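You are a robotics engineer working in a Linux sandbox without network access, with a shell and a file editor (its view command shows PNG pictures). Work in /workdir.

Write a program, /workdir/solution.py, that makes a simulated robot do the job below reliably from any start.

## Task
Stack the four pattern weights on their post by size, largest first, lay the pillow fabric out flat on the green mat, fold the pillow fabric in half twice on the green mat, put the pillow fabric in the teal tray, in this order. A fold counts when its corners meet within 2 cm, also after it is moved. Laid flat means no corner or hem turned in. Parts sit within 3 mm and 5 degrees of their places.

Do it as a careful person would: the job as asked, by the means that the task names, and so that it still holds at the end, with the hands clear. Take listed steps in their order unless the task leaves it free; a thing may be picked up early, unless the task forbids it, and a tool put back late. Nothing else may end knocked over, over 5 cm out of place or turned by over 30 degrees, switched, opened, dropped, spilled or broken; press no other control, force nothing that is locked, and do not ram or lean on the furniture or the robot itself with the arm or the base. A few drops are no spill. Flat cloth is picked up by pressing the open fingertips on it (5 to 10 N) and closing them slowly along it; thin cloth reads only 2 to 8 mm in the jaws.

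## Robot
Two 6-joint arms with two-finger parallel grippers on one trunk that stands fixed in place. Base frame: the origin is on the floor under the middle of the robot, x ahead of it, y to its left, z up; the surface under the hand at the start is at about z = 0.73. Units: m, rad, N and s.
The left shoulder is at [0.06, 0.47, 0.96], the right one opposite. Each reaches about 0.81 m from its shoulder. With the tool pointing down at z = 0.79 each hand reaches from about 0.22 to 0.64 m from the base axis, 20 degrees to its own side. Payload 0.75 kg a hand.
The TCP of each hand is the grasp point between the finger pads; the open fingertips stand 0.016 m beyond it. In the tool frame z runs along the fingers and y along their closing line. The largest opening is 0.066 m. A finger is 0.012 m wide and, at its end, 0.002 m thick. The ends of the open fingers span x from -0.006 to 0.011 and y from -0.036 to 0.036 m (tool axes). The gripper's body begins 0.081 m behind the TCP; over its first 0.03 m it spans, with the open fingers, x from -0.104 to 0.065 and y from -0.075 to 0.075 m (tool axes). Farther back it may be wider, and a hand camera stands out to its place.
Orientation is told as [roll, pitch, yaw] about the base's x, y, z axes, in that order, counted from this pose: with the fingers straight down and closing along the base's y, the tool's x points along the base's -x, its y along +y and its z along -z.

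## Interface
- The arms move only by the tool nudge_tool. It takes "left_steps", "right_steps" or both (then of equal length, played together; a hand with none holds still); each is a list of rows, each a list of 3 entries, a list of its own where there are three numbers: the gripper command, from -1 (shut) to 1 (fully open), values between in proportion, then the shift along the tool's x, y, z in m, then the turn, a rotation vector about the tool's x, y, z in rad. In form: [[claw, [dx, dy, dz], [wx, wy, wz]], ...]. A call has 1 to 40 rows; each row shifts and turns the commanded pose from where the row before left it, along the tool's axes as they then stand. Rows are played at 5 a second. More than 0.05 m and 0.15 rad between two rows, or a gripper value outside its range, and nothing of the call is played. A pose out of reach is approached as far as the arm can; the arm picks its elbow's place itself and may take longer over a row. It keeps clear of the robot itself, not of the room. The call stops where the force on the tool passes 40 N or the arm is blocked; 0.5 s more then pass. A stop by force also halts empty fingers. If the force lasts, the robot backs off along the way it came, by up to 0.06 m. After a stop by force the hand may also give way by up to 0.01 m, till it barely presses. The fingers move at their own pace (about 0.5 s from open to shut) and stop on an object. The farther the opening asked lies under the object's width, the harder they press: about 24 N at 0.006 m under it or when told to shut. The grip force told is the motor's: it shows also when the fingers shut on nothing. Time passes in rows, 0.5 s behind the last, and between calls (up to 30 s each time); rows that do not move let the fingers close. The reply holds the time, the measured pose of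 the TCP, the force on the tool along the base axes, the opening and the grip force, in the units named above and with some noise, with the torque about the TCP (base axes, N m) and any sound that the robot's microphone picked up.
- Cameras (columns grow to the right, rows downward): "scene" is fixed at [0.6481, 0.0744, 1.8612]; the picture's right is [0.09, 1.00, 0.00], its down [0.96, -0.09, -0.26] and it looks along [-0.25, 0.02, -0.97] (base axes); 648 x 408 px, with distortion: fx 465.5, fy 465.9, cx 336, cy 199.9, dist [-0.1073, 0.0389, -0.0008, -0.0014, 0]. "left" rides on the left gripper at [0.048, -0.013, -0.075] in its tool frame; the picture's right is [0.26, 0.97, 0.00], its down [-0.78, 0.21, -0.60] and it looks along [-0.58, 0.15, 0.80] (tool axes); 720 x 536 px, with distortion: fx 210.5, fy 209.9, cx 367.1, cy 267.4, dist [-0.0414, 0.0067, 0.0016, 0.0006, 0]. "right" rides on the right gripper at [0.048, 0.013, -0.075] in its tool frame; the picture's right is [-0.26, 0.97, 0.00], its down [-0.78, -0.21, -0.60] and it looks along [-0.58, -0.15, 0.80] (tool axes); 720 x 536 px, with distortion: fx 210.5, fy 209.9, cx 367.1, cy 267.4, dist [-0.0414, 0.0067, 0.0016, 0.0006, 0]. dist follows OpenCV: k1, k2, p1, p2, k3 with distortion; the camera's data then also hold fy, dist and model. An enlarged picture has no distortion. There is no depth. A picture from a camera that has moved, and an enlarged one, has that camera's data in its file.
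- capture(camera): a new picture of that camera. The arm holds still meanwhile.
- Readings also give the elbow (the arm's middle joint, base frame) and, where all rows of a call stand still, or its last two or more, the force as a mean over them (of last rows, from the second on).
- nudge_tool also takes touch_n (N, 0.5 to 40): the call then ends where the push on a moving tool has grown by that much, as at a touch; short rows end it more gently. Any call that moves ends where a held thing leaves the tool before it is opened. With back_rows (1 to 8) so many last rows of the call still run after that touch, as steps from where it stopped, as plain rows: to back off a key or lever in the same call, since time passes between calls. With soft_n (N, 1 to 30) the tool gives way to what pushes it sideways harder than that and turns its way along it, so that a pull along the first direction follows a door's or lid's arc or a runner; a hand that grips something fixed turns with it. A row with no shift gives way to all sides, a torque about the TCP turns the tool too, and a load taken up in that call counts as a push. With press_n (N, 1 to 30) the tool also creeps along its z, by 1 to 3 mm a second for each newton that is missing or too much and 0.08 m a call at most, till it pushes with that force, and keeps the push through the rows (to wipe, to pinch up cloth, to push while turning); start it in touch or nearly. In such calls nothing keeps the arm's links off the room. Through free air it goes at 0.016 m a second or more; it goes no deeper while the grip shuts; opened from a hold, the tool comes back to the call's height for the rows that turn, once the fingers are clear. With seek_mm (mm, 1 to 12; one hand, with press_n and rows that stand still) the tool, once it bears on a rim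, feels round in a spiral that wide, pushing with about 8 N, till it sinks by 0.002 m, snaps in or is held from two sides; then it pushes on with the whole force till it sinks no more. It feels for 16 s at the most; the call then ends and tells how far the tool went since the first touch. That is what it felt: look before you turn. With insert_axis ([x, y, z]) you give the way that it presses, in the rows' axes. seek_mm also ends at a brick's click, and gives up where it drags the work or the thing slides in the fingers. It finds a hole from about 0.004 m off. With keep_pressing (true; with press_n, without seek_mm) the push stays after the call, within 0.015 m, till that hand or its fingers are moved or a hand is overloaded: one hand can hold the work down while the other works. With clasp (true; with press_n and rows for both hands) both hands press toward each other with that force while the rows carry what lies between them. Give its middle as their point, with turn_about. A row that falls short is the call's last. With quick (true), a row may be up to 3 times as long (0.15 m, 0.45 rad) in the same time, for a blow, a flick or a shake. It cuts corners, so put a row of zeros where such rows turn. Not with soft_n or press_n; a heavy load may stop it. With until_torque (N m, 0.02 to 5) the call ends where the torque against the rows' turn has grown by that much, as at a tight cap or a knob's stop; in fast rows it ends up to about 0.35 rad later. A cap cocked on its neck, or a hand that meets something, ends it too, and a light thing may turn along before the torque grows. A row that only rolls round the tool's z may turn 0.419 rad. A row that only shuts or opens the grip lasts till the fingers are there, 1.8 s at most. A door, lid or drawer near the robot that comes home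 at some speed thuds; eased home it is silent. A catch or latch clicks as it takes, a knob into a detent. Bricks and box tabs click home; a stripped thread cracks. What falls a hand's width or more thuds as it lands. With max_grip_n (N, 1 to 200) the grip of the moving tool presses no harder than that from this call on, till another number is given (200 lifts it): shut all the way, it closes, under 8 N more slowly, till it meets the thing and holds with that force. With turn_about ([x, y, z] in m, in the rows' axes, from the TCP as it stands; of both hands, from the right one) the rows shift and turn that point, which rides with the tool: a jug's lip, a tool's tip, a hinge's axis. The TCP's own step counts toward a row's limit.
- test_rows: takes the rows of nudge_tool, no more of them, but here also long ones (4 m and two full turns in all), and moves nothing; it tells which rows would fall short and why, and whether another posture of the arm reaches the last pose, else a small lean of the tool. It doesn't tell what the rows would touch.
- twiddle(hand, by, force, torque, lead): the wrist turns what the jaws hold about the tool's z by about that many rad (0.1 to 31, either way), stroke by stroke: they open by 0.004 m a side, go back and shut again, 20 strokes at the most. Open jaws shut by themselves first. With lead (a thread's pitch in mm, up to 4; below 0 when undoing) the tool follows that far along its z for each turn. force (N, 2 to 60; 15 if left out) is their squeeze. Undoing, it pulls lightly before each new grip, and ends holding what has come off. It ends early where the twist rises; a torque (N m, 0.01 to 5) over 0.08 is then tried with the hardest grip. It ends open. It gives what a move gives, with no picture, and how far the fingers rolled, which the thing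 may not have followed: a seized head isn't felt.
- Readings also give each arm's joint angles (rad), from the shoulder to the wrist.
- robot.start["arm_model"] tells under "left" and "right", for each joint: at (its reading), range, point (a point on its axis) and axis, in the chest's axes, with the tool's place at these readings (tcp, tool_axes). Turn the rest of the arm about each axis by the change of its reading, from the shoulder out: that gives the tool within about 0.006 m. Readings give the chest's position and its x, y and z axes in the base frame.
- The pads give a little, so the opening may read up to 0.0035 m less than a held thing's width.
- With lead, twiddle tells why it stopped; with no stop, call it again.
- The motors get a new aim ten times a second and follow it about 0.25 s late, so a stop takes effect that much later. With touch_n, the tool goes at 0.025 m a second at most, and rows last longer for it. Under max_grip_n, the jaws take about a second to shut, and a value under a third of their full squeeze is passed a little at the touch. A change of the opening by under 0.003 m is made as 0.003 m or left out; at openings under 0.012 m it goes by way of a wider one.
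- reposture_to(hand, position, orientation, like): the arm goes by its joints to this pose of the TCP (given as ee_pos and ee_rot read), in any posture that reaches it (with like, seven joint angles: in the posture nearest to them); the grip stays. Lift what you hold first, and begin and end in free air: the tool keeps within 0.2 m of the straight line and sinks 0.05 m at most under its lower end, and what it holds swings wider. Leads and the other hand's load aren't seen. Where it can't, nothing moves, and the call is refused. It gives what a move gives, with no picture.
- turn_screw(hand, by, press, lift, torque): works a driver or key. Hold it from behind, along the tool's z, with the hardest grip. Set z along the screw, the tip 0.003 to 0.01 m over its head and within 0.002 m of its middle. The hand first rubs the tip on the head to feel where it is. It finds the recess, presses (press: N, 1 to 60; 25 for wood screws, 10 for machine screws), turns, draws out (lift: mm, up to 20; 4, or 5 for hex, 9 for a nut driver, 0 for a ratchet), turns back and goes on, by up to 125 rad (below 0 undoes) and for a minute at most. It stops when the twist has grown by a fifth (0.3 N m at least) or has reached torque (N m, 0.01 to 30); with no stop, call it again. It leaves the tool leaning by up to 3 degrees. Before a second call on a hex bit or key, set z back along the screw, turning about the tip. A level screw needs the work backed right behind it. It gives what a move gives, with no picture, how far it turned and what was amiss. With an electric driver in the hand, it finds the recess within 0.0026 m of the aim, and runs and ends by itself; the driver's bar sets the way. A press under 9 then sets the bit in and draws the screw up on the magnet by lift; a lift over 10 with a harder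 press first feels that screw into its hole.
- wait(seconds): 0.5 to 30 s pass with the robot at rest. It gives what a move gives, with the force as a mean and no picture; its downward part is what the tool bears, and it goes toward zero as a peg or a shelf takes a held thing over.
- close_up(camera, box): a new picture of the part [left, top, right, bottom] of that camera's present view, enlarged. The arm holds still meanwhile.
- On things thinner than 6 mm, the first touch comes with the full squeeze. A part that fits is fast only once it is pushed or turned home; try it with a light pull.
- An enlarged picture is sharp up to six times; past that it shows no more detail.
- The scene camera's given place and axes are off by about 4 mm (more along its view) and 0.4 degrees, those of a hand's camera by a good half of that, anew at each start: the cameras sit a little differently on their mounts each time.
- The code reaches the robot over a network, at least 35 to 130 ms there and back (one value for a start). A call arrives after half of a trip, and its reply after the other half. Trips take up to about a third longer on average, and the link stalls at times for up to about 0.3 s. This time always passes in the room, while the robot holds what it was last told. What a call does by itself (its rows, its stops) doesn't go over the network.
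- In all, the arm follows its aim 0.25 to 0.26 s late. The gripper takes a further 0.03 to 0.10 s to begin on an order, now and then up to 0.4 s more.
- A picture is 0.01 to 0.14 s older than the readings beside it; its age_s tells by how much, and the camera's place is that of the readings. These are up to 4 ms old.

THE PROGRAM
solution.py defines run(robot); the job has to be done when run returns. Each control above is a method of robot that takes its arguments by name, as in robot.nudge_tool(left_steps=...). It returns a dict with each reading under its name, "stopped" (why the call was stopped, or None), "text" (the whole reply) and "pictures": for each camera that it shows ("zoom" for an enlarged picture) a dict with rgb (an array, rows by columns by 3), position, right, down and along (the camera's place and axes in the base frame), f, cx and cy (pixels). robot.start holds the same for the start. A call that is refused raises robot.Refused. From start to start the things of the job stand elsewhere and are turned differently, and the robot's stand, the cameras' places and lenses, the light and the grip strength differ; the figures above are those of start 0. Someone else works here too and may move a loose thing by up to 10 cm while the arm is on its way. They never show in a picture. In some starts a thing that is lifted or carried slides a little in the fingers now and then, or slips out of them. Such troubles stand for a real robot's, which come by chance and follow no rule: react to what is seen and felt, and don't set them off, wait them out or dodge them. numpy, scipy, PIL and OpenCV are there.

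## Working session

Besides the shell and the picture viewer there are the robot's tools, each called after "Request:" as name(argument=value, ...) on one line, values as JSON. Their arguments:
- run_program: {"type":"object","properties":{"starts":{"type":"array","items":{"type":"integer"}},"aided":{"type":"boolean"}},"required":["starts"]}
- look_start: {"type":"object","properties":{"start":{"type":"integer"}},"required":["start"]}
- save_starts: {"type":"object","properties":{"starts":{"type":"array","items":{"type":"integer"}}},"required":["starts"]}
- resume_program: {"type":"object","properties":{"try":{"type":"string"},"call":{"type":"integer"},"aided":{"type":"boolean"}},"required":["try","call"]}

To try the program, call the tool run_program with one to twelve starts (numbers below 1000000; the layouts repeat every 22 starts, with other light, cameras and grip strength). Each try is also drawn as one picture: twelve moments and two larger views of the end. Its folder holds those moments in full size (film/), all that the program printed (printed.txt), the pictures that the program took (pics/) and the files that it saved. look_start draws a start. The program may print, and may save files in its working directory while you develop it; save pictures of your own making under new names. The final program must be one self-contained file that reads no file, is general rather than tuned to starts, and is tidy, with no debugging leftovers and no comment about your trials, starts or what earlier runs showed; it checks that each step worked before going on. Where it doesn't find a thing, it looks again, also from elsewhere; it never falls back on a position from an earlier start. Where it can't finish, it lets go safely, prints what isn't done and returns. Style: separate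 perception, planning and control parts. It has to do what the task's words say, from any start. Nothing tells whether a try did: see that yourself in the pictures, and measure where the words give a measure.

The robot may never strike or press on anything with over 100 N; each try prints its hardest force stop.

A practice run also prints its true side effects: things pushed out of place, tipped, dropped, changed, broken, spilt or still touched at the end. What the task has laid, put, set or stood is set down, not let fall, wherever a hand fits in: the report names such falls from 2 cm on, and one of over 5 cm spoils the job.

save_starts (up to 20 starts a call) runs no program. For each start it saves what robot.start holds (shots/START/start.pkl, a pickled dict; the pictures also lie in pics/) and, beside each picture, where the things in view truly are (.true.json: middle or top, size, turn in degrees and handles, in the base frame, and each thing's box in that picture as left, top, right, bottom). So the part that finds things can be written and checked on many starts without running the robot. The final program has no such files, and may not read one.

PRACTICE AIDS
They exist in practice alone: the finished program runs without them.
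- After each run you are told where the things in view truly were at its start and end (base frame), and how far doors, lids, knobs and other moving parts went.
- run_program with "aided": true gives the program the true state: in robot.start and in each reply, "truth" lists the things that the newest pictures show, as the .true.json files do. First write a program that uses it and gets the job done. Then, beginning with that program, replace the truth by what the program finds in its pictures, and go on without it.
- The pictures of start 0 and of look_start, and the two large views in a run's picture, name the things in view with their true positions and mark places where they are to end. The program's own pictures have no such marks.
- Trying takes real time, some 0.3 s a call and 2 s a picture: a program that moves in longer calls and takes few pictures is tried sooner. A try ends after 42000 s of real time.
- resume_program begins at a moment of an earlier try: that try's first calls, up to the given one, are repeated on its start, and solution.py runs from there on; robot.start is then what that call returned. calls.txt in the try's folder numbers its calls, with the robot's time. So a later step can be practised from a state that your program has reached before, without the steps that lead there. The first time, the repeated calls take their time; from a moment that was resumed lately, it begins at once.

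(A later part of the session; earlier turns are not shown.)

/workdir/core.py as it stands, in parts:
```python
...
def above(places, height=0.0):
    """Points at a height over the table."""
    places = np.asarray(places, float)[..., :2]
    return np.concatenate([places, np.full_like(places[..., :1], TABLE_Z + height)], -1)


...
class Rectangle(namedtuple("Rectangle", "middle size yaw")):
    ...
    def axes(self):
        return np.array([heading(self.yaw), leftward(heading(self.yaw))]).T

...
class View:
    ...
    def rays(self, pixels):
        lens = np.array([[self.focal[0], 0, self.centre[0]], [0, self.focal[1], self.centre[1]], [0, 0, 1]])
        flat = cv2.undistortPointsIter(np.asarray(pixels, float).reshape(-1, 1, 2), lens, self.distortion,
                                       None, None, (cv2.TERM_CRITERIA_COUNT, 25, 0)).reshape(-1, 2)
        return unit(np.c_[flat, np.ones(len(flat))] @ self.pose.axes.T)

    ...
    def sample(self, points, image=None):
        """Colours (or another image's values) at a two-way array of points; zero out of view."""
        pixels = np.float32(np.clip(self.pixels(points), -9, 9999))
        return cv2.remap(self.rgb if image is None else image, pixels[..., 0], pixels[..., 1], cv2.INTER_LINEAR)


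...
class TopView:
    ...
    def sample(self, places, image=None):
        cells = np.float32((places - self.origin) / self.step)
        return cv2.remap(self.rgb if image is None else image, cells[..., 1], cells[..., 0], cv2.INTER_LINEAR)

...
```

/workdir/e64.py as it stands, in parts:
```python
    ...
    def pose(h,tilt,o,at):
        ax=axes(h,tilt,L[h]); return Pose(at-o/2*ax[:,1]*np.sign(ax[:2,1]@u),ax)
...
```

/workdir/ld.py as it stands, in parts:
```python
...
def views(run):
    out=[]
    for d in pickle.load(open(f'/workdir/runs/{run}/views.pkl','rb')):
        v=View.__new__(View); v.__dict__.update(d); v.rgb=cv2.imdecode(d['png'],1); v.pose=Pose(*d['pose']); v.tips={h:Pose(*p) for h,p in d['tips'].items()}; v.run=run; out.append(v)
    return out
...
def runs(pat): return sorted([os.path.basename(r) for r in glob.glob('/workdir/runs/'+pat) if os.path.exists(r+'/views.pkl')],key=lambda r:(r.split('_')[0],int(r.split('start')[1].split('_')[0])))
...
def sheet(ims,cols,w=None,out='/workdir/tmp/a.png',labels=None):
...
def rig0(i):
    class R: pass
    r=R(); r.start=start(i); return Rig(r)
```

View /workdir/runs/156_start205/film.png

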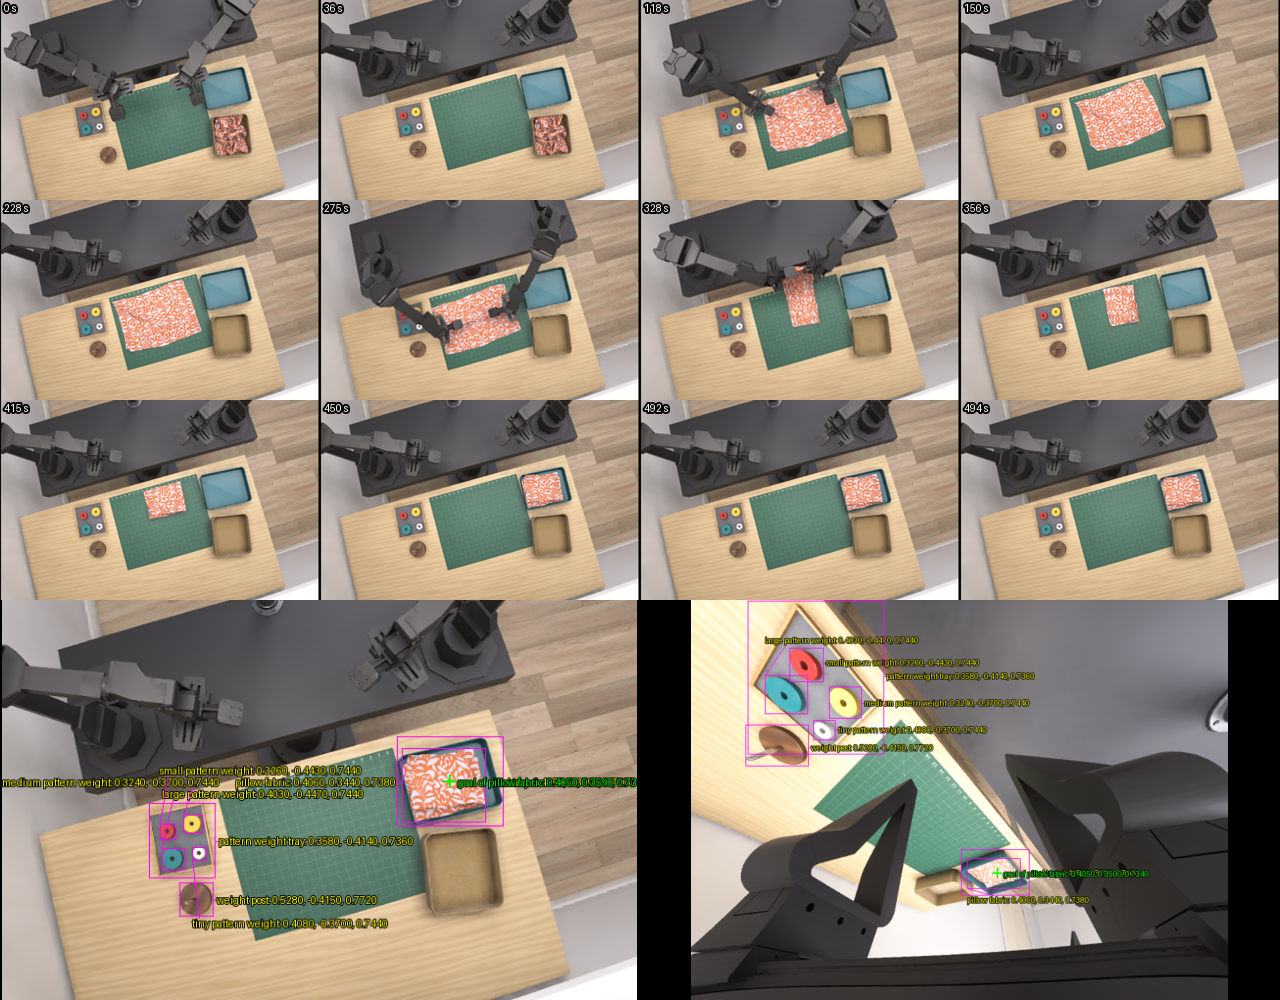

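```bash
cd /workdir; cat src/30_arm.py src/35_reach.py; cat src/50_rig.py
```

```text
# ======================================================================== planning

class ArmModel:
    """One arm's kinematics, both as its motors read and as it truly stands."""

    JOINTS = [0, 1, 3, 4, 5, 6]
    LEAST_ELBOW_BEND = 0.45
    LEAST_WRIST_BEND = 0.1
    STIFFNESS = np.array([400.0, 400.0, 400.0, 100.0, 100.0, 10.0])  # N m / rad
    # Expected size of each error: joint zeros, sag per lever, base shift and turn, camera shift and turn.
    ERROR_SIZES = np.repeat([0.015, 0.05, 0.02, 0.01, 0.015, 0.002, 0.003], [3, 3, 6, 3, 3, 3, 3])

    def __init__(self, told, chest):
        self.zero = np.array(told["at"])[self.JOINTS]
        self.limits = np.array(told["range"])[self.JOINTS].T + [[0.025], [-0.025]]
        self.limits[0, 2] = self.LEAST_ELBOW_BEND
        self.pivots = chest.point + np.array(told["point"])[self.JOINTS] @ chest.axes.T
        self.spindles = unit(np.array(told["axis"])[self.JOINTS] @ chest.axes.T)
        self.tool = Pose(chest.point + chest.axes @ told["tcp"],
                         turn(turn_vector(chest.axes @ np.array(told["tool_axes"]).T)))
        self.shoulder = self.pivots[1]
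        self.hand_length = length(self.tool.point - self.pivots[4]) + FINGERTIP[2]
        self.errors = np.zeros(len(self.ERROR_SIZES))
        self.mount = None

    def chain(self, angles):
        """The TCP as the motors read it, with each joint's pivot and axis."""
        axes, shift, pivots, spindles = np.eye(3), np.zeros(3), [], []
        for pivot, spindle, angle in zip(self.pivots, self.spindles, angles - self.zero):
            pivots.append(axes @ pivot + shift)
            spindles.append(axes @ spindle)
            axes = axes @ turn(spindle * angle)
            shift = pivots[-1] - axes @ pivot
        return Pose(axes @ self.tool.point + shift, axes @ self.tool.axes), np.array(pivots), np.array(spindles)

    def read_pose(self, angles):
        return self.chain(angles)[0]

    def tip_pose(self, angles, errors=None):
        """The true pose of the point between the fingertips."""
        errors = self.errors if errors is None else errors
        tool, pivots, spindles = self.chain(angles)
        arms = (tool.point + pivots[4]) / 2 - pivots
        levers = spindles[:, 1] * arms[:, 0] - spindles[:, 0] * arms[:, 1]
        tool = self.read_pose(angles + errors[:6] + errors[6:12] * levers)
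        base = turn(errors[15:18])
        tip = tool.point + tool.axes @ FINGERTIP
        return Pose(self.shoulder + errors[12:15] + base @ (tip - self.shoulder), base @ tool.axes)

    def camera_pose(self, angles, errors=None):
        errors = self.errors if errors is None else errors
        tip = self.tip_pose(angles, errors)
        return Pose(tip.point + tip.axes @ (self.mount.point + errors[18:21]),
                    tip.axes @ turn(errors[21:]) @ self.mount.axes)

    def calibrate(self, postures, cameras):
        """Fit the errors to the true poses of the hand's camera in some postures."""
        def misfit(scaled):
            parts = [scaled]
            for posture, seen in zip(postures, cameras):
                model = self.camera_pose(posture, scaled * self.ERROR_SIZES)
                miss = np.r_[(model.point - seen.point) / 3e-4, turn_vector(model.axes @ seen.axes.T) / 1e-3]
                parts.append(miss / (1 + miss @ miss / 25) ** 0.25)
            return np.concatenate(parts)

        fit = least_squares(misfit, self.errors / self.ERROR_SIZES, method="lm", ftol=1e-4)
        self.errors = fit.x * self.ERROR_SIZES

    def solve(self, goal, seed, forward=None, ease=0.004, bent=True):
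        """Joint angles near the seed that bring the fingertips to a pose, and how far they miss it.

        Where the wrist gets straight, a little of the hand's lean is traded for a quiet forearm (ease)
        and for a wrist that stays bent to the seed's side (bent)."""
        forward = forward or self.tip_pose
        angles, limits = np.array(seed, float), self.limits.copy()
        if bent:
            limits[int(seed[4] < 0), 4] = np.copysign(self.LEAST_WRIST_BEND, seed[4])
        weights = np.repeat([1.0, 0.1], 3)
        roll = ease * np.eye(6)[3]
        for _ in range(40):
            pose = forward(angles)
            miss = weights * np.r_[goal.point - pose.point, turn_vector(goal.axes @ pose.axes.T)]
            _, pivots, spindles = self.chain(angles)
            slopes = np.vstack([weights[:, None] * np.c_[np.cross(spindles, pose.point - pivots), spindles].T, roll])
            for _ in range(2):
                step = np.linalg.solve(slopes.T @ slopes + 1e-5 * np.eye(6), slopes.T @ np.r_[miss, -roll @ angles])
                slopes[:, np.where(step > 0, angles >= limits[1], angles <= limits[0])] = 0
            moved = np.clip(angles + step * min(1, 0.4 / max(np.abs(step).max(), 1e-9)), *limits)
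            if np.abs(moved - angles).max() < 1e-4:
                break
            angles = moved
        return angles, float(length(miss))

    def pressing(self, pose, seed, push):
        """The pose to aim at, so that the soft joints press the fingertips straight down where they stand."""
        angles = self.solve(pose, seed)[0]
        _, pivots, spindles = self.chain(angles)
        return self.tip_pose(angles - push * np.cross(spindles, pose.point - pivots)[:, 2] / self.STIFFNESS)

    def overreach(self, point, axes):
        """By how much the wrist would have to go beyond its reach."""
        lowest = self.limits[1, 1] - 0.025
        stretched = [(lowest, bend) for bend in np.linspace(1.7, 0.7, 6)] + [(lowest - k / 6, 0.7) for k in range(1, 8)]
        tips = [self.tip_pose(np.array([bearing(self.outward(point)), lift, bend, 0, 0.5, 0])) for lift, bend in stretched]
        farthest = np.array([tip.point - self.hand_length * tip.axes[:, 2] for tip in tips]) - self.shoulder
        wrist = point - self.hand_length * axes[..., 2] - self.shoulder
        return length(wrist[..., :2]) - np.interp(wrist[..., 2], farthest[:, 2], length(farthest[:, :2]))

    def within(self, place, radius):
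        """A place, drawn in toward the shoulder if it lies farther out than a radius."""
        return self.shoulder[:2] + self.outward(place) * min(radius, length(place[:2] - self.shoulder[:2]))

    def outward(self, place):
        return unit(np.asarray(place)[:2] - self.shoulder[:2])


def plan_leg(arms, angles, goals, stride):
    """Rows of joint angles that lead arms straight to their goals, in step.

    The rows lie closer together where the big joints would turn too fast to keep up with each other."""
    legs = [(arm.tip_pose(start), goal) for arm, start, goal in zip(arms, angles, goals)]
    count = max(max(length(end.point - begin.point) / stride, length(turn_vector(begin.axes.T @ end.axes)) / 0.125, 1)
                for begin, end in legs)
    rows = [angles]
    for share in np.linspace(0, 1, int(count + 1.95))[1:]:
        rows.append([arm.solve(blend(*leg, share), seed)[0] for arm, leg, seed in zip(arms, legs, rows[-1])])
    clock = np.r_[0, np.cumsum(np.maximum(np.abs(np.diff(rows, axis=0))[..., :3].max((1, 2)) / 0.14, 1))]
    return interp1d(clock, rows, axis=0)(np.linspace(0, clock[-1], int(clock[-1] + 1.8))[1:])


def hand_axes(facing, lean=0.0, toward=None):
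    """Tool axes for a hand that points down, its camera looking along `facing` and its jaws across
    that; the fingers then lean by an angle toward `toward` (by default, the way that it faces)."""
    toward = facing if toward is None else toward
    return turn(-lean * np.r_[leftward(unit(toward)), 0]) @ turn(bearing(facing) * UP) @ TOOL_DOWN


def hand_shape(opening):
    """Points on the outside of a hand, from the point between its fingertips, in tool axes."""
    halves = [(0.005 + 0.38 * back, opening / 2 + 0.002 + 0.42 * back, back) for back in np.linspace(0, 0.063, 8)]
    halves += [(0.022, 0.076, 0.09), (0.022, 0.05, 0.09), (0.0, 0.076, 0.09), (0.035, 0.035, 0.19)]
    points = [(a * x, b * y, -back) for x, y, back in halves for a, b in product((-1, 1), repeat=2)]
    camera_and_mount = [(0.04, 0.089), (0.06, 0.089), (-0.075, 0.122), (-0.105, 0.11), (-0.118, 0.135)]
    return np.array(points + [(x, y, -back) for x, back in camera_and_mount for y in (-0.024, 0, 0.024)])


def clearance(obstacles, points, inside=None):
    """How far points lie from the nearest obstacle; the one given as `inside` is hollow."""
    least = np.full(points.shape[:-1], 1.0)
    for obstacle in obstacles:
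        aside = obstacle.outline.depth(points) * (1 if obstacle is inside else -1)
        least = np.minimum(least, np.maximum(aside, points[..., 2] - TABLE_Z - obstacle.height))
    return least


def hand_pose(arm, point, facing=None, obstacles=(), opening=0.0, twist=0.0, level=False, inside=None, lean=(0, 0)):
    """The pose that gets the fingertips to a point clear of obstacles, as upright and as nearly
    facing a given way as can be; also what that costs, which is over 10 if it cannot be done.

    twist: how far the hand may be turned from that way.  level: both fingertips at one height.
    lean: the way that the fingers had best point, as long as their angle from upright."""
    outward = arm.outward(point)
    wanted = bearing(outward if facing is None else facing)
    leans = np.arange(-0.6, 1.5, 0.06)
    turns, ahead, aside = (part.ravel() for part in np.meshgrid(
        np.linspace(-twist, twist, 1 + 2 * int(twist / 0.1)), leans, [0.0] if level else np.linspace(-0.48, 0.48, 9)))
    toward = heading(wanted + turns) if level else outward[None]
    toward = toward * np.where(toward @ outward < 0, -1, 1)[:, None]
    tilts = ahead[:, None] * toward[:, ::-1] * [1, -1] + aside[:, None] * toward
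    axes = (Rotation.from_rotvec(np.c_[tilts, np.zeros(len(tilts))])
            * Rotation.from_rotvec((wanted + turns)[:, None] * UP)).as_matrix() @ TOOL_DOWN
    shape = hand_shape(opening)
    body = point + shape @ axes.transpose(0, 2, 1)
    over_table = (body[..., 2] - TABLE_Z)[:, shape[:, 2] < -0.05].min(1)
    gap = np.minimum(clearance(obstacles, body, inside).min(1), over_table)
    short = arm.overreach(point, axes)
    cost = (turns ** 2 + length(tilts + leftward(lean)) ** 2 + 6000 * np.maximum(0.018 - gap, 0) ** 2
            + 10 * (gap < 0) + (short > 0) * (20 + 1000 * short))
    best = np.argmin(cost)
    return Pose(np.asarray(point, float), axes[best]), cost[best]


def reaching(arm, point, facing=None):
    """An easy pose in free air."""
    return hand_pose(arm, point, facing)[0]


def side_pose(arm, point, back=0.0, aside=0.0, lean=1.4):
    """A nearly level hand in line with its arm, some way back from a point and swung aside about the shoulder."""
    outward = heading(bearing(arm.outward(point)) + aside)
    place = arm.shoulder[:2] + (length(point[:2] - arm.shoulder[:2]) - back) * outward
    return Pose(np.r_[place, point[2]], hand_axes(outward, lean))


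def facing_of(pose):
    """The way that a hand would face if it were stood upright."""
    return unit(leftward(-pose.axes[:2, 1]) - pose.axes[:2, 0])


def shifted(pose, shift):
    return Pose(pose.point + np.r_[shift, 0], pose.axes)


def raised(pose, height):
    return Pose(pose.point + height * UP, pose.axes)


# ========================================================================= control

class Rig:
    """The robot, moved by true fingertip poses and seen through calibrated cameras."""

    ROWS_A_SECOND = 5
    ROWS_A_CALL = 40
    # Friction leaves each joint about this far behind its command (rad), and weight this far beyond.
    LAG = np.array([0.003, 0.010, 0.008, 0.002, 0.003, 0.004])
    DROOP = np.array([0.0, 0.010, 0.008, 0.0, 0.0, 0.0])

    def __init__(self, robot):
        self.robot = robot
        self.reading = start = robot.start
        chest = Pose(np.array(start["chest position"]), np.array(start["chest axes"]).T)
        self.arms = {hand: ArmModel(start["arm_model"][hand], chest) for hand in HANDS}
        self.gains = {name: colour_gains(View(start["pictures"][name])) for name in ("scene", *HANDS)}
        self.cameras = {name: View(start["pictures"][name], gains) for name, gains in self.gains.items()}
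        self.scene = self.cameras["scene"]
        self.command = {hand: self.read_pose(hand) for hand in HANDS}
        self.aim = {hand: self.angles(hand) for hand in HANDS}
        self.lead = {hand: np.zeros(6) for hand in HANDS}
        self.jaws = {hand: FULL_OPENING for hand in HANDS}
        self.adrift = set(HANDS)
        for hand, arm in self.arms.items():
            tool, camera = self.read_pose(hand), self.cameras[hand].pose
            arm.mount = Pose((camera.point - tool.point) @ tool.axes - FINGERTIP, tool.axes.T @ camera.axes)

    # ---- readings

    def read_pose(self, hand):
        axes = Rotation.from_euler("xyz", self.reading[hand + "_ee_rot"]).as_matrix() @ TOOL_DOWN
        return Pose(np.array(self.reading[hand + "_ee_pos"]), axes)

    def angles(self, hand):
        """The joint angles, refined by the pose reading, which has more digits."""
        arm = self.arms[hand]
        told = np.array(self.reading[hand + "_joint angles"])[arm.JOINTS]
        refined, miss = arm.solve(self.read_pose(hand), told, arm.read_pose, ease=0.0, bent=False)
        return refined if miss < 3e-4 else told

    def tip(self, hand):
        return self.arms[hand].tip_pose(self.angles(hand))

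    def goal(self, hand):
        """The fingertip pose last asked for."""
        return self.arms[hand].tip_pose(self.aim[hand])

    def miss(self, hand):
        return np.clip(self.goal(hand).point - self.tip(hand).point, -0.006, 0.006)

    def opening(self, hand):
        return self.reading[hand + "_opening"]

    def holds(self, hand):
        return self.jaws[hand] < self.opening(hand) - 0.0012

    def push(self, hand):
        """How hard the hand bears down."""
        return self.reading[hand + "_wrist_force"][2]

    # ---- cameras

    def view(self, camera, around):
        """A camera's whole picture, or an enlarged one of the part around some points."""
        if around is None:
            picture = self.robot.capture(camera=camera)["pictures"][camera]
        else:
            picture = self.robot.close_up(camera=camera, box=self.cameras[camera].box_around(around))["pictures"]["zoom"]
        view = View(picture, self.gains[camera])
        view.pose = self.cameras[camera].pose
        return view

    def hand_view(self, hand, around=None):
        self.cameras[hand].pose = self.arms[hand].camera_pose(self.angles(hand))
        return self.view(hand, around)

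    def scene_view(self, around=None):
        return self.view("scene", around)

    # ---- motion

    def move(self, paths, speed=0.2, jaws=None, rest=0, **options):
        """Lead the fingertips of one or both hands through poses, in step; False if stopped on the way."""
        arms = [self.arms[hand] for hand in paths]
        rows = [np.array([self.aim[hand] for hand in paths])]
        for goals in zip(*([path] if isinstance(path, Pose) else path for path in paths.values())):
            rows.extend(plan_leg(arms, rows[-1], goals, speed / self.ROWS_A_SECOND))
        return self.follow(dict(zip(paths, np.swapaxes(rows[1:] + rows[-1:] * rest, 0, 1))), jaws, **options)

    def steer(self, hand, pose, speed=0.06):
        """Move to a pose, aiming past it by as much as the hand has missed its last goal."""
        return self.move({hand: Pose(pose.point + self.miss(hand), pose.axes)}, speed)

    def set_jaws(self, jaws, rows=1, rest=0, **options):
        """Open or shut the jaws, evenly over some rows, with the arms still."""
        return self.play({hand: [self.command[hand]] * (rows + rest) for hand in jaws}, jaws, rows, **options)

    def follow(self, tracks, jaws=None, **options):
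        """Play joint tracks, commanding each joint ahead of its aim by what friction holds it back."""
        for hand in sorted(self.adrift.intersection(tracks)):
            if self.goal(hand).point[2] > TABLE_Z + 0.025:
                self.anchor(hand, self.aim[hand])
        commands = {hand: [] for hand in tracks}
        for hand, track in tracks.items():
            for angles in track:
                self.lead[hand] = np.clip(self.lead[hand] + 3 * (angles - self.aim[hand]), -self.LAG, self.LAG)
                self.aim[hand] = angles
                commands[hand].append(self.arms[hand].read_pose(angles + self.lead[hand] - self.DROOP))
        return self.play(commands, jaws or {}, **options)

    def swing(self, hand, pose):
        """Go to a pose in free air by the joints: rows cannot lead the wrist through its straight posture."""
        if not self.anchor(hand, self.arms[hand].solve(pose, self.aim[hand] * [1, 1, 1, 0, 1, 0], bent=False)[0]):
            raise Mishap("an arm cannot take its posture")

    def anchor(self, hand, angles):
        """Set an arm's command outright. Rows are relative to it, and it is unknown at first and after a stop."""
        pose = self.arms[hand].read_pose(angles - self.DROOP)
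        orientation = Rotation.from_matrix(pose.axes @ TOOL_DOWN).as_euler("xyz")
        try:
            self.reading = self.robot.reposture_to(hand=hand, position=pose.point.tolist(),
                                                   orientation=orientation.tolist(),
                                                   like=np.insert(angles, 2, 0.0).tolist())
        except self.robot.Refused:
            log('NOTE REFUSED', traceback.format_exc()[-200:].strip().splitlines()[-1])  #dev
            return False
        self.command[hand], self.aim[hand] = pose, angles
        self.adrift.discard(hand)
        return True

    def play(self, commands, jaws, jaw_rows=None, **options):
        """Go through commanded TCP poses; False if stopped by force or by the end of the reach.

        Soft things that settle in the jaws also end a call, so the rest is then played on."""
        total = len(next(iter(commands.values())))
        widths = {hand: np.interp(np.arange(total) + 1, [0, jaw_rows or total],
                                  [self.jaws[hand], jaws.get(hand, self.jaws[hand])]) for hand in commands}
        self.jaws.update(jaws)
        done = 0
        while done < total:
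            rows, origins = self.rows_for(commands, widths, done)
            self.reading = self.robot.nudge_tool(**rows, **options)
            if not self.reading["stopped"] and "out of reach" not in self.reading["text"]:
                done = origins[-1] + 1
                continue
            log('STOP', self.reading["stopped"])  #dev
            self.adrift.update(HANDS)
            settled = re.search(r"row (\d+).*left the tool", self.reading["text"])
            for hand in commands if settled else HANDS:
                self.command[hand] = self.arms[hand].read_pose(self.angles(hand) - self.DROOP)
            if not settled:
                for hand in HANDS:
                    self.aim[hand], self.lead[hand] = self.angles(hand), np.zeros(6)
                return False
            done = origins[min(int(settled[1]), len(origins)) - 1]
        return True

    def rows_for(self, commands, widths, first):
        """The rows of one call, from a given pose on, and the pose that each row leads toward."""
        rows, origins = {hand + "_steps": [] for hand in commands}, []
        for index in range(first, len(next(iter(commands.values())))):
            legs = {hand: (self.command[hand], poses[index]) for hand, poses in commands.items()}
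            parts = 1 + int(max(max(length(end.point - begin.point) / 0.0495,
                                    length(turn_vector(begin.axes.T @ end.axes)) / 0.149)
                                for begin, end in legs.values()))
            if len(origins) + parts > self.ROWS_A_CALL:
                break
            origins += [index] * parts
            for (hand, leg), part in product(legs.items(), range(1, parts + 1)):
                last, pose = self.command[hand], blend(*leg, part / parts)
                rows[hand + "_steps"].append([float(np.clip(2 * widths[hand][index] / FULL_OPENING - 1, -1, 1)),
                                              ((pose.point - last.point) @ last.axes).round(7).tolist(),
                                              turn_vector(last.axes.T @ pose.axes).round(7).tolist()])
                self.command[hand] = pose
        return rows, origins
```

```bash
cd /workdir; cat > tmp/edge.py <<'EOF'
import sys; sys.path.insert(0,'/workdir')
from ld import *
ims=[];lab=[]
for r in runs('156_*')[:12]:
    V=views(r); v=[v for v in V if v.kind=='scene_view' and v.rgb.shape[1]==648][3]
    g=np.moveaxis(np.mgrid[0.05:0.40:0.002,-0.4:0.4:0.002],0,-1)
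    im=np.uint8(v.sample(above(g,0.0))).copy()
    for x in (0.1,0.15,0.2,0.25): im[int((x-0.05)/0.002),::4]=255
    ims.append(im); lab.append(r[9:])
sheet(ims,3,520,labels=lab)
EOF
python3 tmp/edge.py
```

```text
(no output)
```

View /workdir/tmp/a.png

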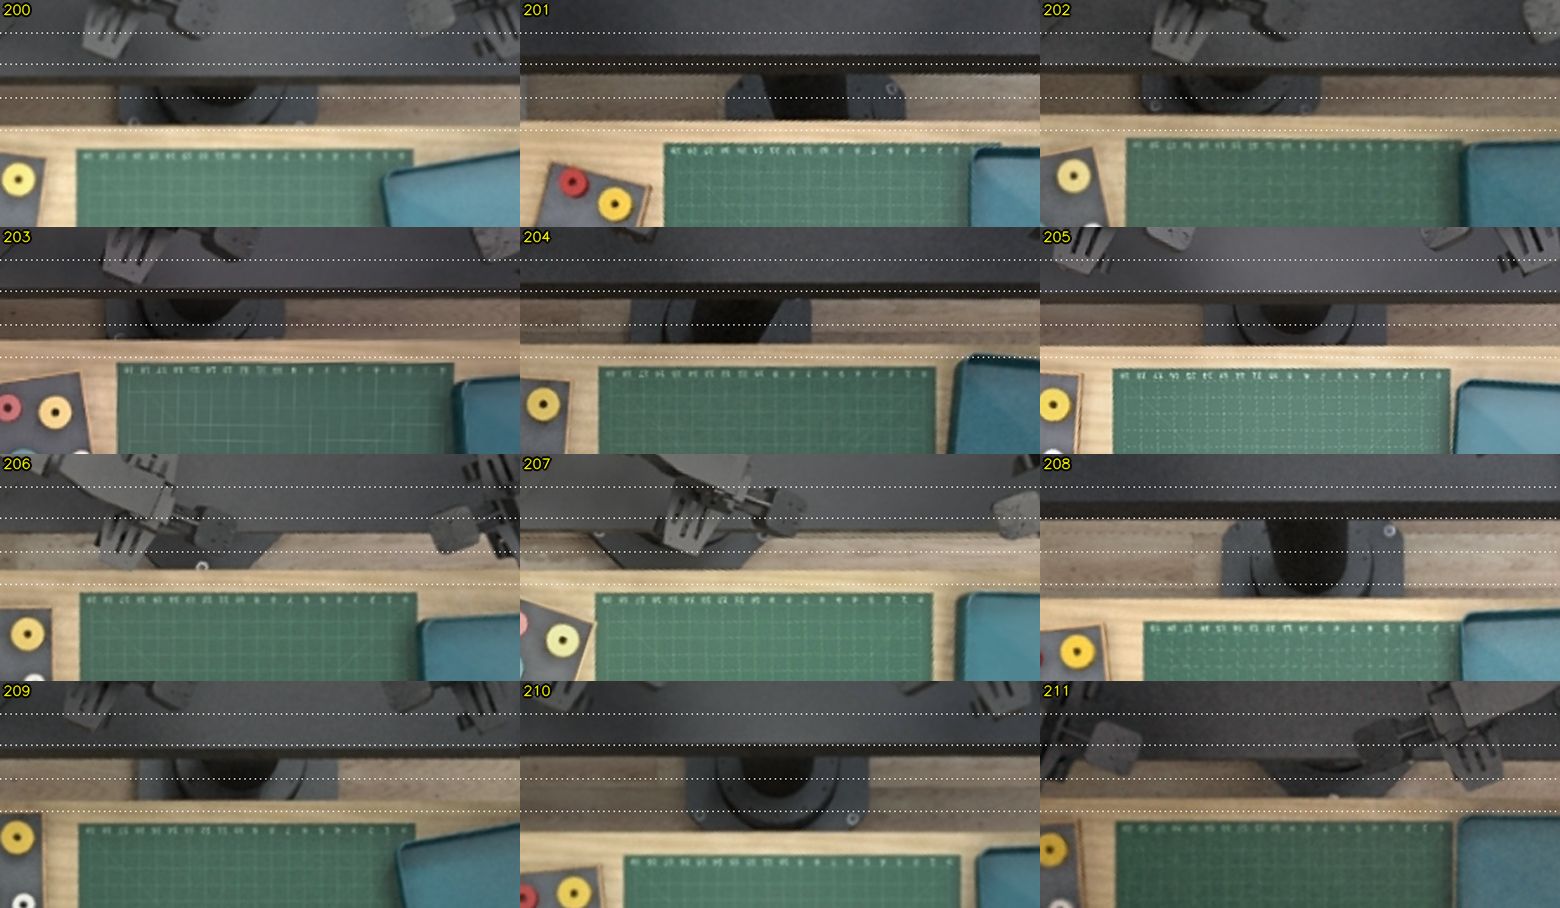

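```bash
cd /workdir; cat > tmp/edge2.py <<'EOF'
import sys; sys.path.insert(0,'/workdir')
from ld import *
r='156_start211'; V=views(r); rig=rig0(0); print(rig.arms['left'].pivots, rig.arms['left'].limits, rig.arms['left'].hand_length)
H=[v for v in V if v.hand and v.rgb.shape[1]==720 and v.pose.point[0]<0.36]
for v in H: print(v.n,v.hand,v.pose.point.round(3),v.pose.axes[:,2].round(2))
print(sorted((round(v.pose.point[0],2),round(v.pose.point[2],2),r) for r in runs('156_*') for v in views(r)[5:6] if v.kind=='scene_view'))
sheet([v.rgb for v in H[:6]],3,520,labels=[f'{v.n}{v.hand}' for v in H[:6]])
EOF
python3 tmp/edge2.py; sed -n 1,60p src/10_view.py
```

```text
[[0.0598 0.47   0.9119]
 [0.0598 0.47   0.9599]
 [0.1457 0.3942 1.2435]
 [0.2946 0.2628 1.2196]
 [0.3691 0.1972 1.2077]
 [0.3677 0.1982 1.1029]] [[-3.0293 -1.7901  0.45   -3.0293 -1.8076 -3.0293]
 [ 3.0293  1.1967  3.0817  3.0293  2.1741  3.0293]] 0.21532564900432577
10 left [0.301 0.124 0.878] [ 0.59  0.06 -0.8 ]
11 right [ 0.303 -0.124  0.879] [ 0.59 -0.06 -0.8 ]
25 left [0.341 0.385 0.95 ] [ 0.24 -0.54 -0.8 ]
26 right [ 0.338 -0.385  0.949] [ 0.25  0.55 -0.8 ]
28 left [0.282 0.255 0.904] [ 0.5  -0.62 -0.6 ]
29 right [ 0.281 -0.256  0.899] [ 0.5   0.63 -0.59]
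34 left [0.314 0.19  0.952] [ 0.56 -0.36 -0.74]
35 right [ 0.312 -0.191  0.952] [ 0.57  0.36 -0.74]
50 right [ 0.25  -0.198  0.981] [0.66 0.61 0.44]
53 right [ 0.24  -0.13   0.897] [0.57 0.7  0.43]
55 right [ 0.345 -0.214  0.897] [0.78 0.45 0.43]
57 right [ 0.291 -0.165  0.897] [0.68 0.6  0.42]
59 right [ 0.251 -0.197  0.98 ] [0.66 0.61 0.44]
62 right [ 0.24  -0.131  0.899] [0.57 0.7  0.43]
64 right [ 0.347 -0.216  0.898] [0.78 0.45 0.43]
66 right [ 0.289 -0.166  0.898] [0.68 0.59 0.43]
164 left [0.344 0.037 0.838] [-0.08  0.34 -0.94]
165 right [ 0.306 -0.134  0.806] [ 0.27  0.84 -0.47]
197 right [ 0.313 -0.057  0.943] [ 0.57 -0.16 -0.8 ]
199 right [0.313 0.034 0.943] [ 0.57 -0.16 -0.8 ]
213 right [ 0.311 -0.063  0.943] [ 0.58 -0.15 -0.8 ]
215 right [0.307 0.026 0.943] [ 0.58 -0.15 -0.8 ]
227 right [ 0.315 -0.056  0.944] [ 0.57 -0.16 -0.8 ]
229 right [0.309 0.034 0.942] [ 0.58 -0.15 -0.8 ]
236 left [0.335 0.089 0.825] [ 0.57  0.12 -0.81]
245 right [ 0.311 -0.07   0.945] [ 0.58 -0.15 -0.8 ]
247 right [0.307 0.02  0.943] [ 0.58 -0.15 -0.8 ]
260 right [ 0.311 -0.075  0.944] [ 0.58 -0.16 -0.8 ]
262 right [0.308 0.014 0.943] [ 0.58 -0.16 -0.8 ]
270 left [0.333 0.068 0.825] [ 0.57  0.12 -0.81]
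280 right [ 0.305 -0.087  0.944] [ 0.57 -0.17 -0.8 ]
282 right [0.305 0.004 0.942] [ 0.57 -0.17 -0.8 ]
295 right [ 0.304 -0.098  0.945] [ 0.57 -0.18 -0.8 ]
297 right [ 0.305 -0.005  0.943] [ 0.57 -0.19 -0.8 ]
304 left [0.334 0.051 0.825] [ 0.58  0.09 -0.81]
314 right [ 0.299 -0.105  0.945] [ 0.57 -0.18 -0.8 ]
316 right [ 0.3   -0.015  0.944] [ 0.57 -0.18 -0.8 ]
329 right [ 0.297 -0.11   0.945] [ 0.57 -0.19 -0.8 ]
331 right [ 0.3   -0.02   0.945] [ 0.57 -0.19 -0.8 ]
339 left [0.329 0.024 0.825] [ 0.57  0.08 -0.81]
349 left [0.321 0.266 0.942] [ 0.57  0.17 -0.8 ]
351 left [0.316 0.354 0.944] [ 0.57  0.17 -0.8 ]
[]
# ====================================================================== perception

class View:
    """A picture with the pose and the lens of its camera."""

    def __init__(self, picture, gains=1.0):
        self.rgb = np.ascontiguousarray(np.clip(np.round(np.asarray(picture["rgb"]) * gains), 0, 255), np.uint8)
        axes = np.array([picture["right"], picture["down"], picture["along"]]).T
        self.pose = Pose(np.array(picture["position"], float), turn(turn_vector(axes)))
        self.focal = np.array([picture["f"], picture.get("fy", picture["f"])], float)
        self.centre = np.array([picture["cx"], picture["cy"]], float)
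        self.distortion = np.array(picture.get("dist", np.zeros(5)), float)

    @property
    def size(self):
        return np.array(self.rgb.shape[1::-1])

    def pixels(self, points):
        """Where points show in the picture; far outside it for those out of view."""
        local = (np.asarray(points) - self.pose.point) @ self.pose.axes
        x, y = np.moveaxis(np.clip(local[..., :2] / np.maximum(local[..., 2:], 1e-4), -4, 4), -1, 0)
        k1, k2, p1, p2, k3 = self.distortion
        r = x * x + y * y
        gain = 1 + r * (k1 + r * (k2 + r * k3))
        bent = [x * gain + 2 * p1 * x * y + p2 * (r + 2 * x * x),
                y * gain + 2 * p2 * x * y + p1 * (r + 2 * y * y)]
        return self.centre + self.focal * np.stack(bent, -1)

    def rays(self, pixels):
        lens = np.array([[self.focal[0], 0, self.centre[0]], [0, self.focal[1], self.centre[1]], [0, 0, 1]])
        flat = cv2.undistortPointsIter(np.asarray(pixels, float).reshape(-1, 1, 2), lens, self.distortion,
                                       None, None, (cv2.TERM_CRITERIA_COUNT, 25, 0)).reshape(-1, 2)
        return unit(np.c_[flat, np.ones(len(flat))] @ self.pose.axes.T)

    def box_around(self, points):
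        """The part of the picture that holds these points: left, top, right, bottom."""
        pixels = self.pixels(points)
        low = np.clip(np.floor(pixels.min(0)), 0, self.size - 16)
        high = np.clip(np.ceil(pixels.max(0)), low + 16, self.size)
        return [int(value) for value in (*low, *high)]

    def sample(self, points, image=None):
        """Colours (or another image's values) at a two-way array of points; zero out of view."""
        pixels = np.float32(np.clip(self.pixels(points), -9, 9999))
        return cv2.remap(self.rgb if image is None else image, pixels[..., 0], pixels[..., 1], cv2.INTER_LINEAR)


def hit_level(origin, rays, height=0.0):
    """Where rays meet the level plane at a height over the table."""
    return origin[:2] + rays[:, :2] * ((TABLE_Z + height - origin[2]) / rays[:, 2:])


class TopView:
    """A picture redrawn as a square map of a level plane: rows run along x, columns along y."""

    def __init__(self, view, middle, reach, step, height=0.0):
        self.step = step
        self.origin = np.asarray(middle)[:2] - reach
        count = int(round(2 * reach / step)) + 1
        self.places = self.origin + step * np.moveaxis(np.mgrid[:count, :count], 0, -1)
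```

View /workdir/tmp/a.png

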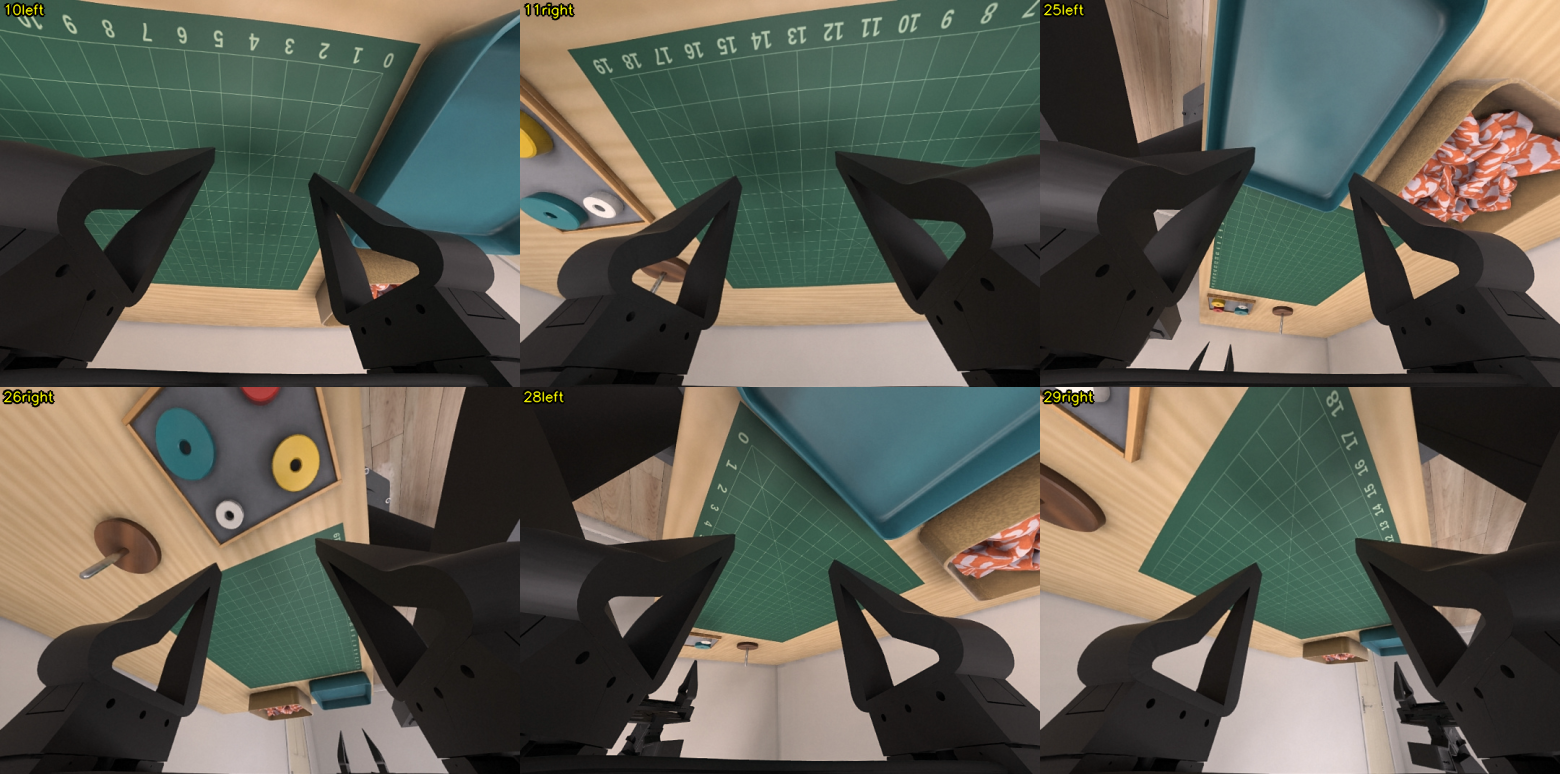

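```bash
cd /workdir; cat > tmp/edge3.py <<'EOF'
import sys; sys.path.insert(0,'/workdir')
from ld import *
import matplotlib
EOF
cat > tmp/edge3.py <<'EOF'
import sys; sys.path.insert(0,'/workdir')
from ld import *
r='156_start211'; V={v.n:v for v in views(r)}
k=720/520
for n,px in ((25,[(1080-1040,0),(1137-1040,133)]),(28,[(573-520,513-387),(690-520,432-387)]),(26,[(430,450-387+0),(412,530-387)]),(29,[(1395-1040,430-387),(1505-1040,505-387)])):
    v=V[n]; d=v.rays(np.array(px)*k); print(n,v.pose.point.round(3),[(round(a[0]/-a[2],3)) for a in d], [ [round(v.pose.point[0]+a[0]/-a[2]*(v.pose.point[2]-z),3) for z in (0.7,0.75,0.8,0.85,0.9)] for a in d])
S=[v for v in V.values() if v.kind=='scene_view'][3]; print(S.pose.point)
for r in runs('156_*'):
    S=[v for v in views(r) if v.kind=='scene_view'][3]; print(r,S.pose.point.round(2))
ims=[np.uint8(255*(V[n].rgb/255)**0.4) for n in (25,28,26,29)]; sheet(ims,2,720)
EOF
python3 tmp/edge3.py
```

```text
25 [0.341 0.385 0.95 ] [np.float64(-1.023), np.float64(-0.917)] [[np.float64(0.086), np.float64(0.137), np.float64(0.188), np.float64(0.239), np.float64(0.29)], [np.float64(0.112), np.float64(0.158), np.float64(0.204), np.float64(0.25), np.float64(0.295)]]
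28 [0.282 0.255 0.904] [np.float64(-0.817), np.float64(-0.257)] [[np.float64(0.115), np.float64(0.156), np.float64(0.197), np.float64(0.238), np.float64(0.279)], [np.float64(0.229), np.float64(0.242), np.float64(0.255), np.float64(0.268), np.float64(0.281)]]
26 [ 0.338 -0.385  0.949] [np.float64(-0.818), np.float64(-0.775)] [[np.float64(0.134), np.float64(0.175), np.float64(0.216), np.float64(0.257), np.float64(0.298)], [np.float64(0.145), np.float64(0.184), np.float64(0.222), np.float64(0.261), np.float64(0.3)]]
29 [ 0.281 -0.256  0.899] [np.float64(-0.231), np.float64(-0.727)] [[np.float64(0.235), np.float64(0.246), np.float64(0.258), np.float64(0.27), np.float64(0.281)], [np.float64(0.136), np.float64(0.172), np.float64(0.209), np.float64(0.245), np.float64(0.281)]]
[0.2672 0.1471 1.8933]
156_start200 [ 0.51 -0.21  2.22]
156_start201 [0.65 0.13 1.86]
156_start202 [ 0.4  -0.3   1.84]
156_start203 [ 0.43 -0.28  1.83]
156_start204 [ 0.58 -0.25  1.86]
156_start205 [ 0.47 -0.02  1.89]
156_start206 [ 0.26 -0.29  2.2 ]
156_start207 [ 0.31 -0.47  2.17]
156_start208 [0.63 0.06 1.88]
156_start209 [ 0.55 -0.12  2.24]
156_start210 [ 0.52 -0.    1.9 ]
156_start211 [0.27 0.15 1.89]
```

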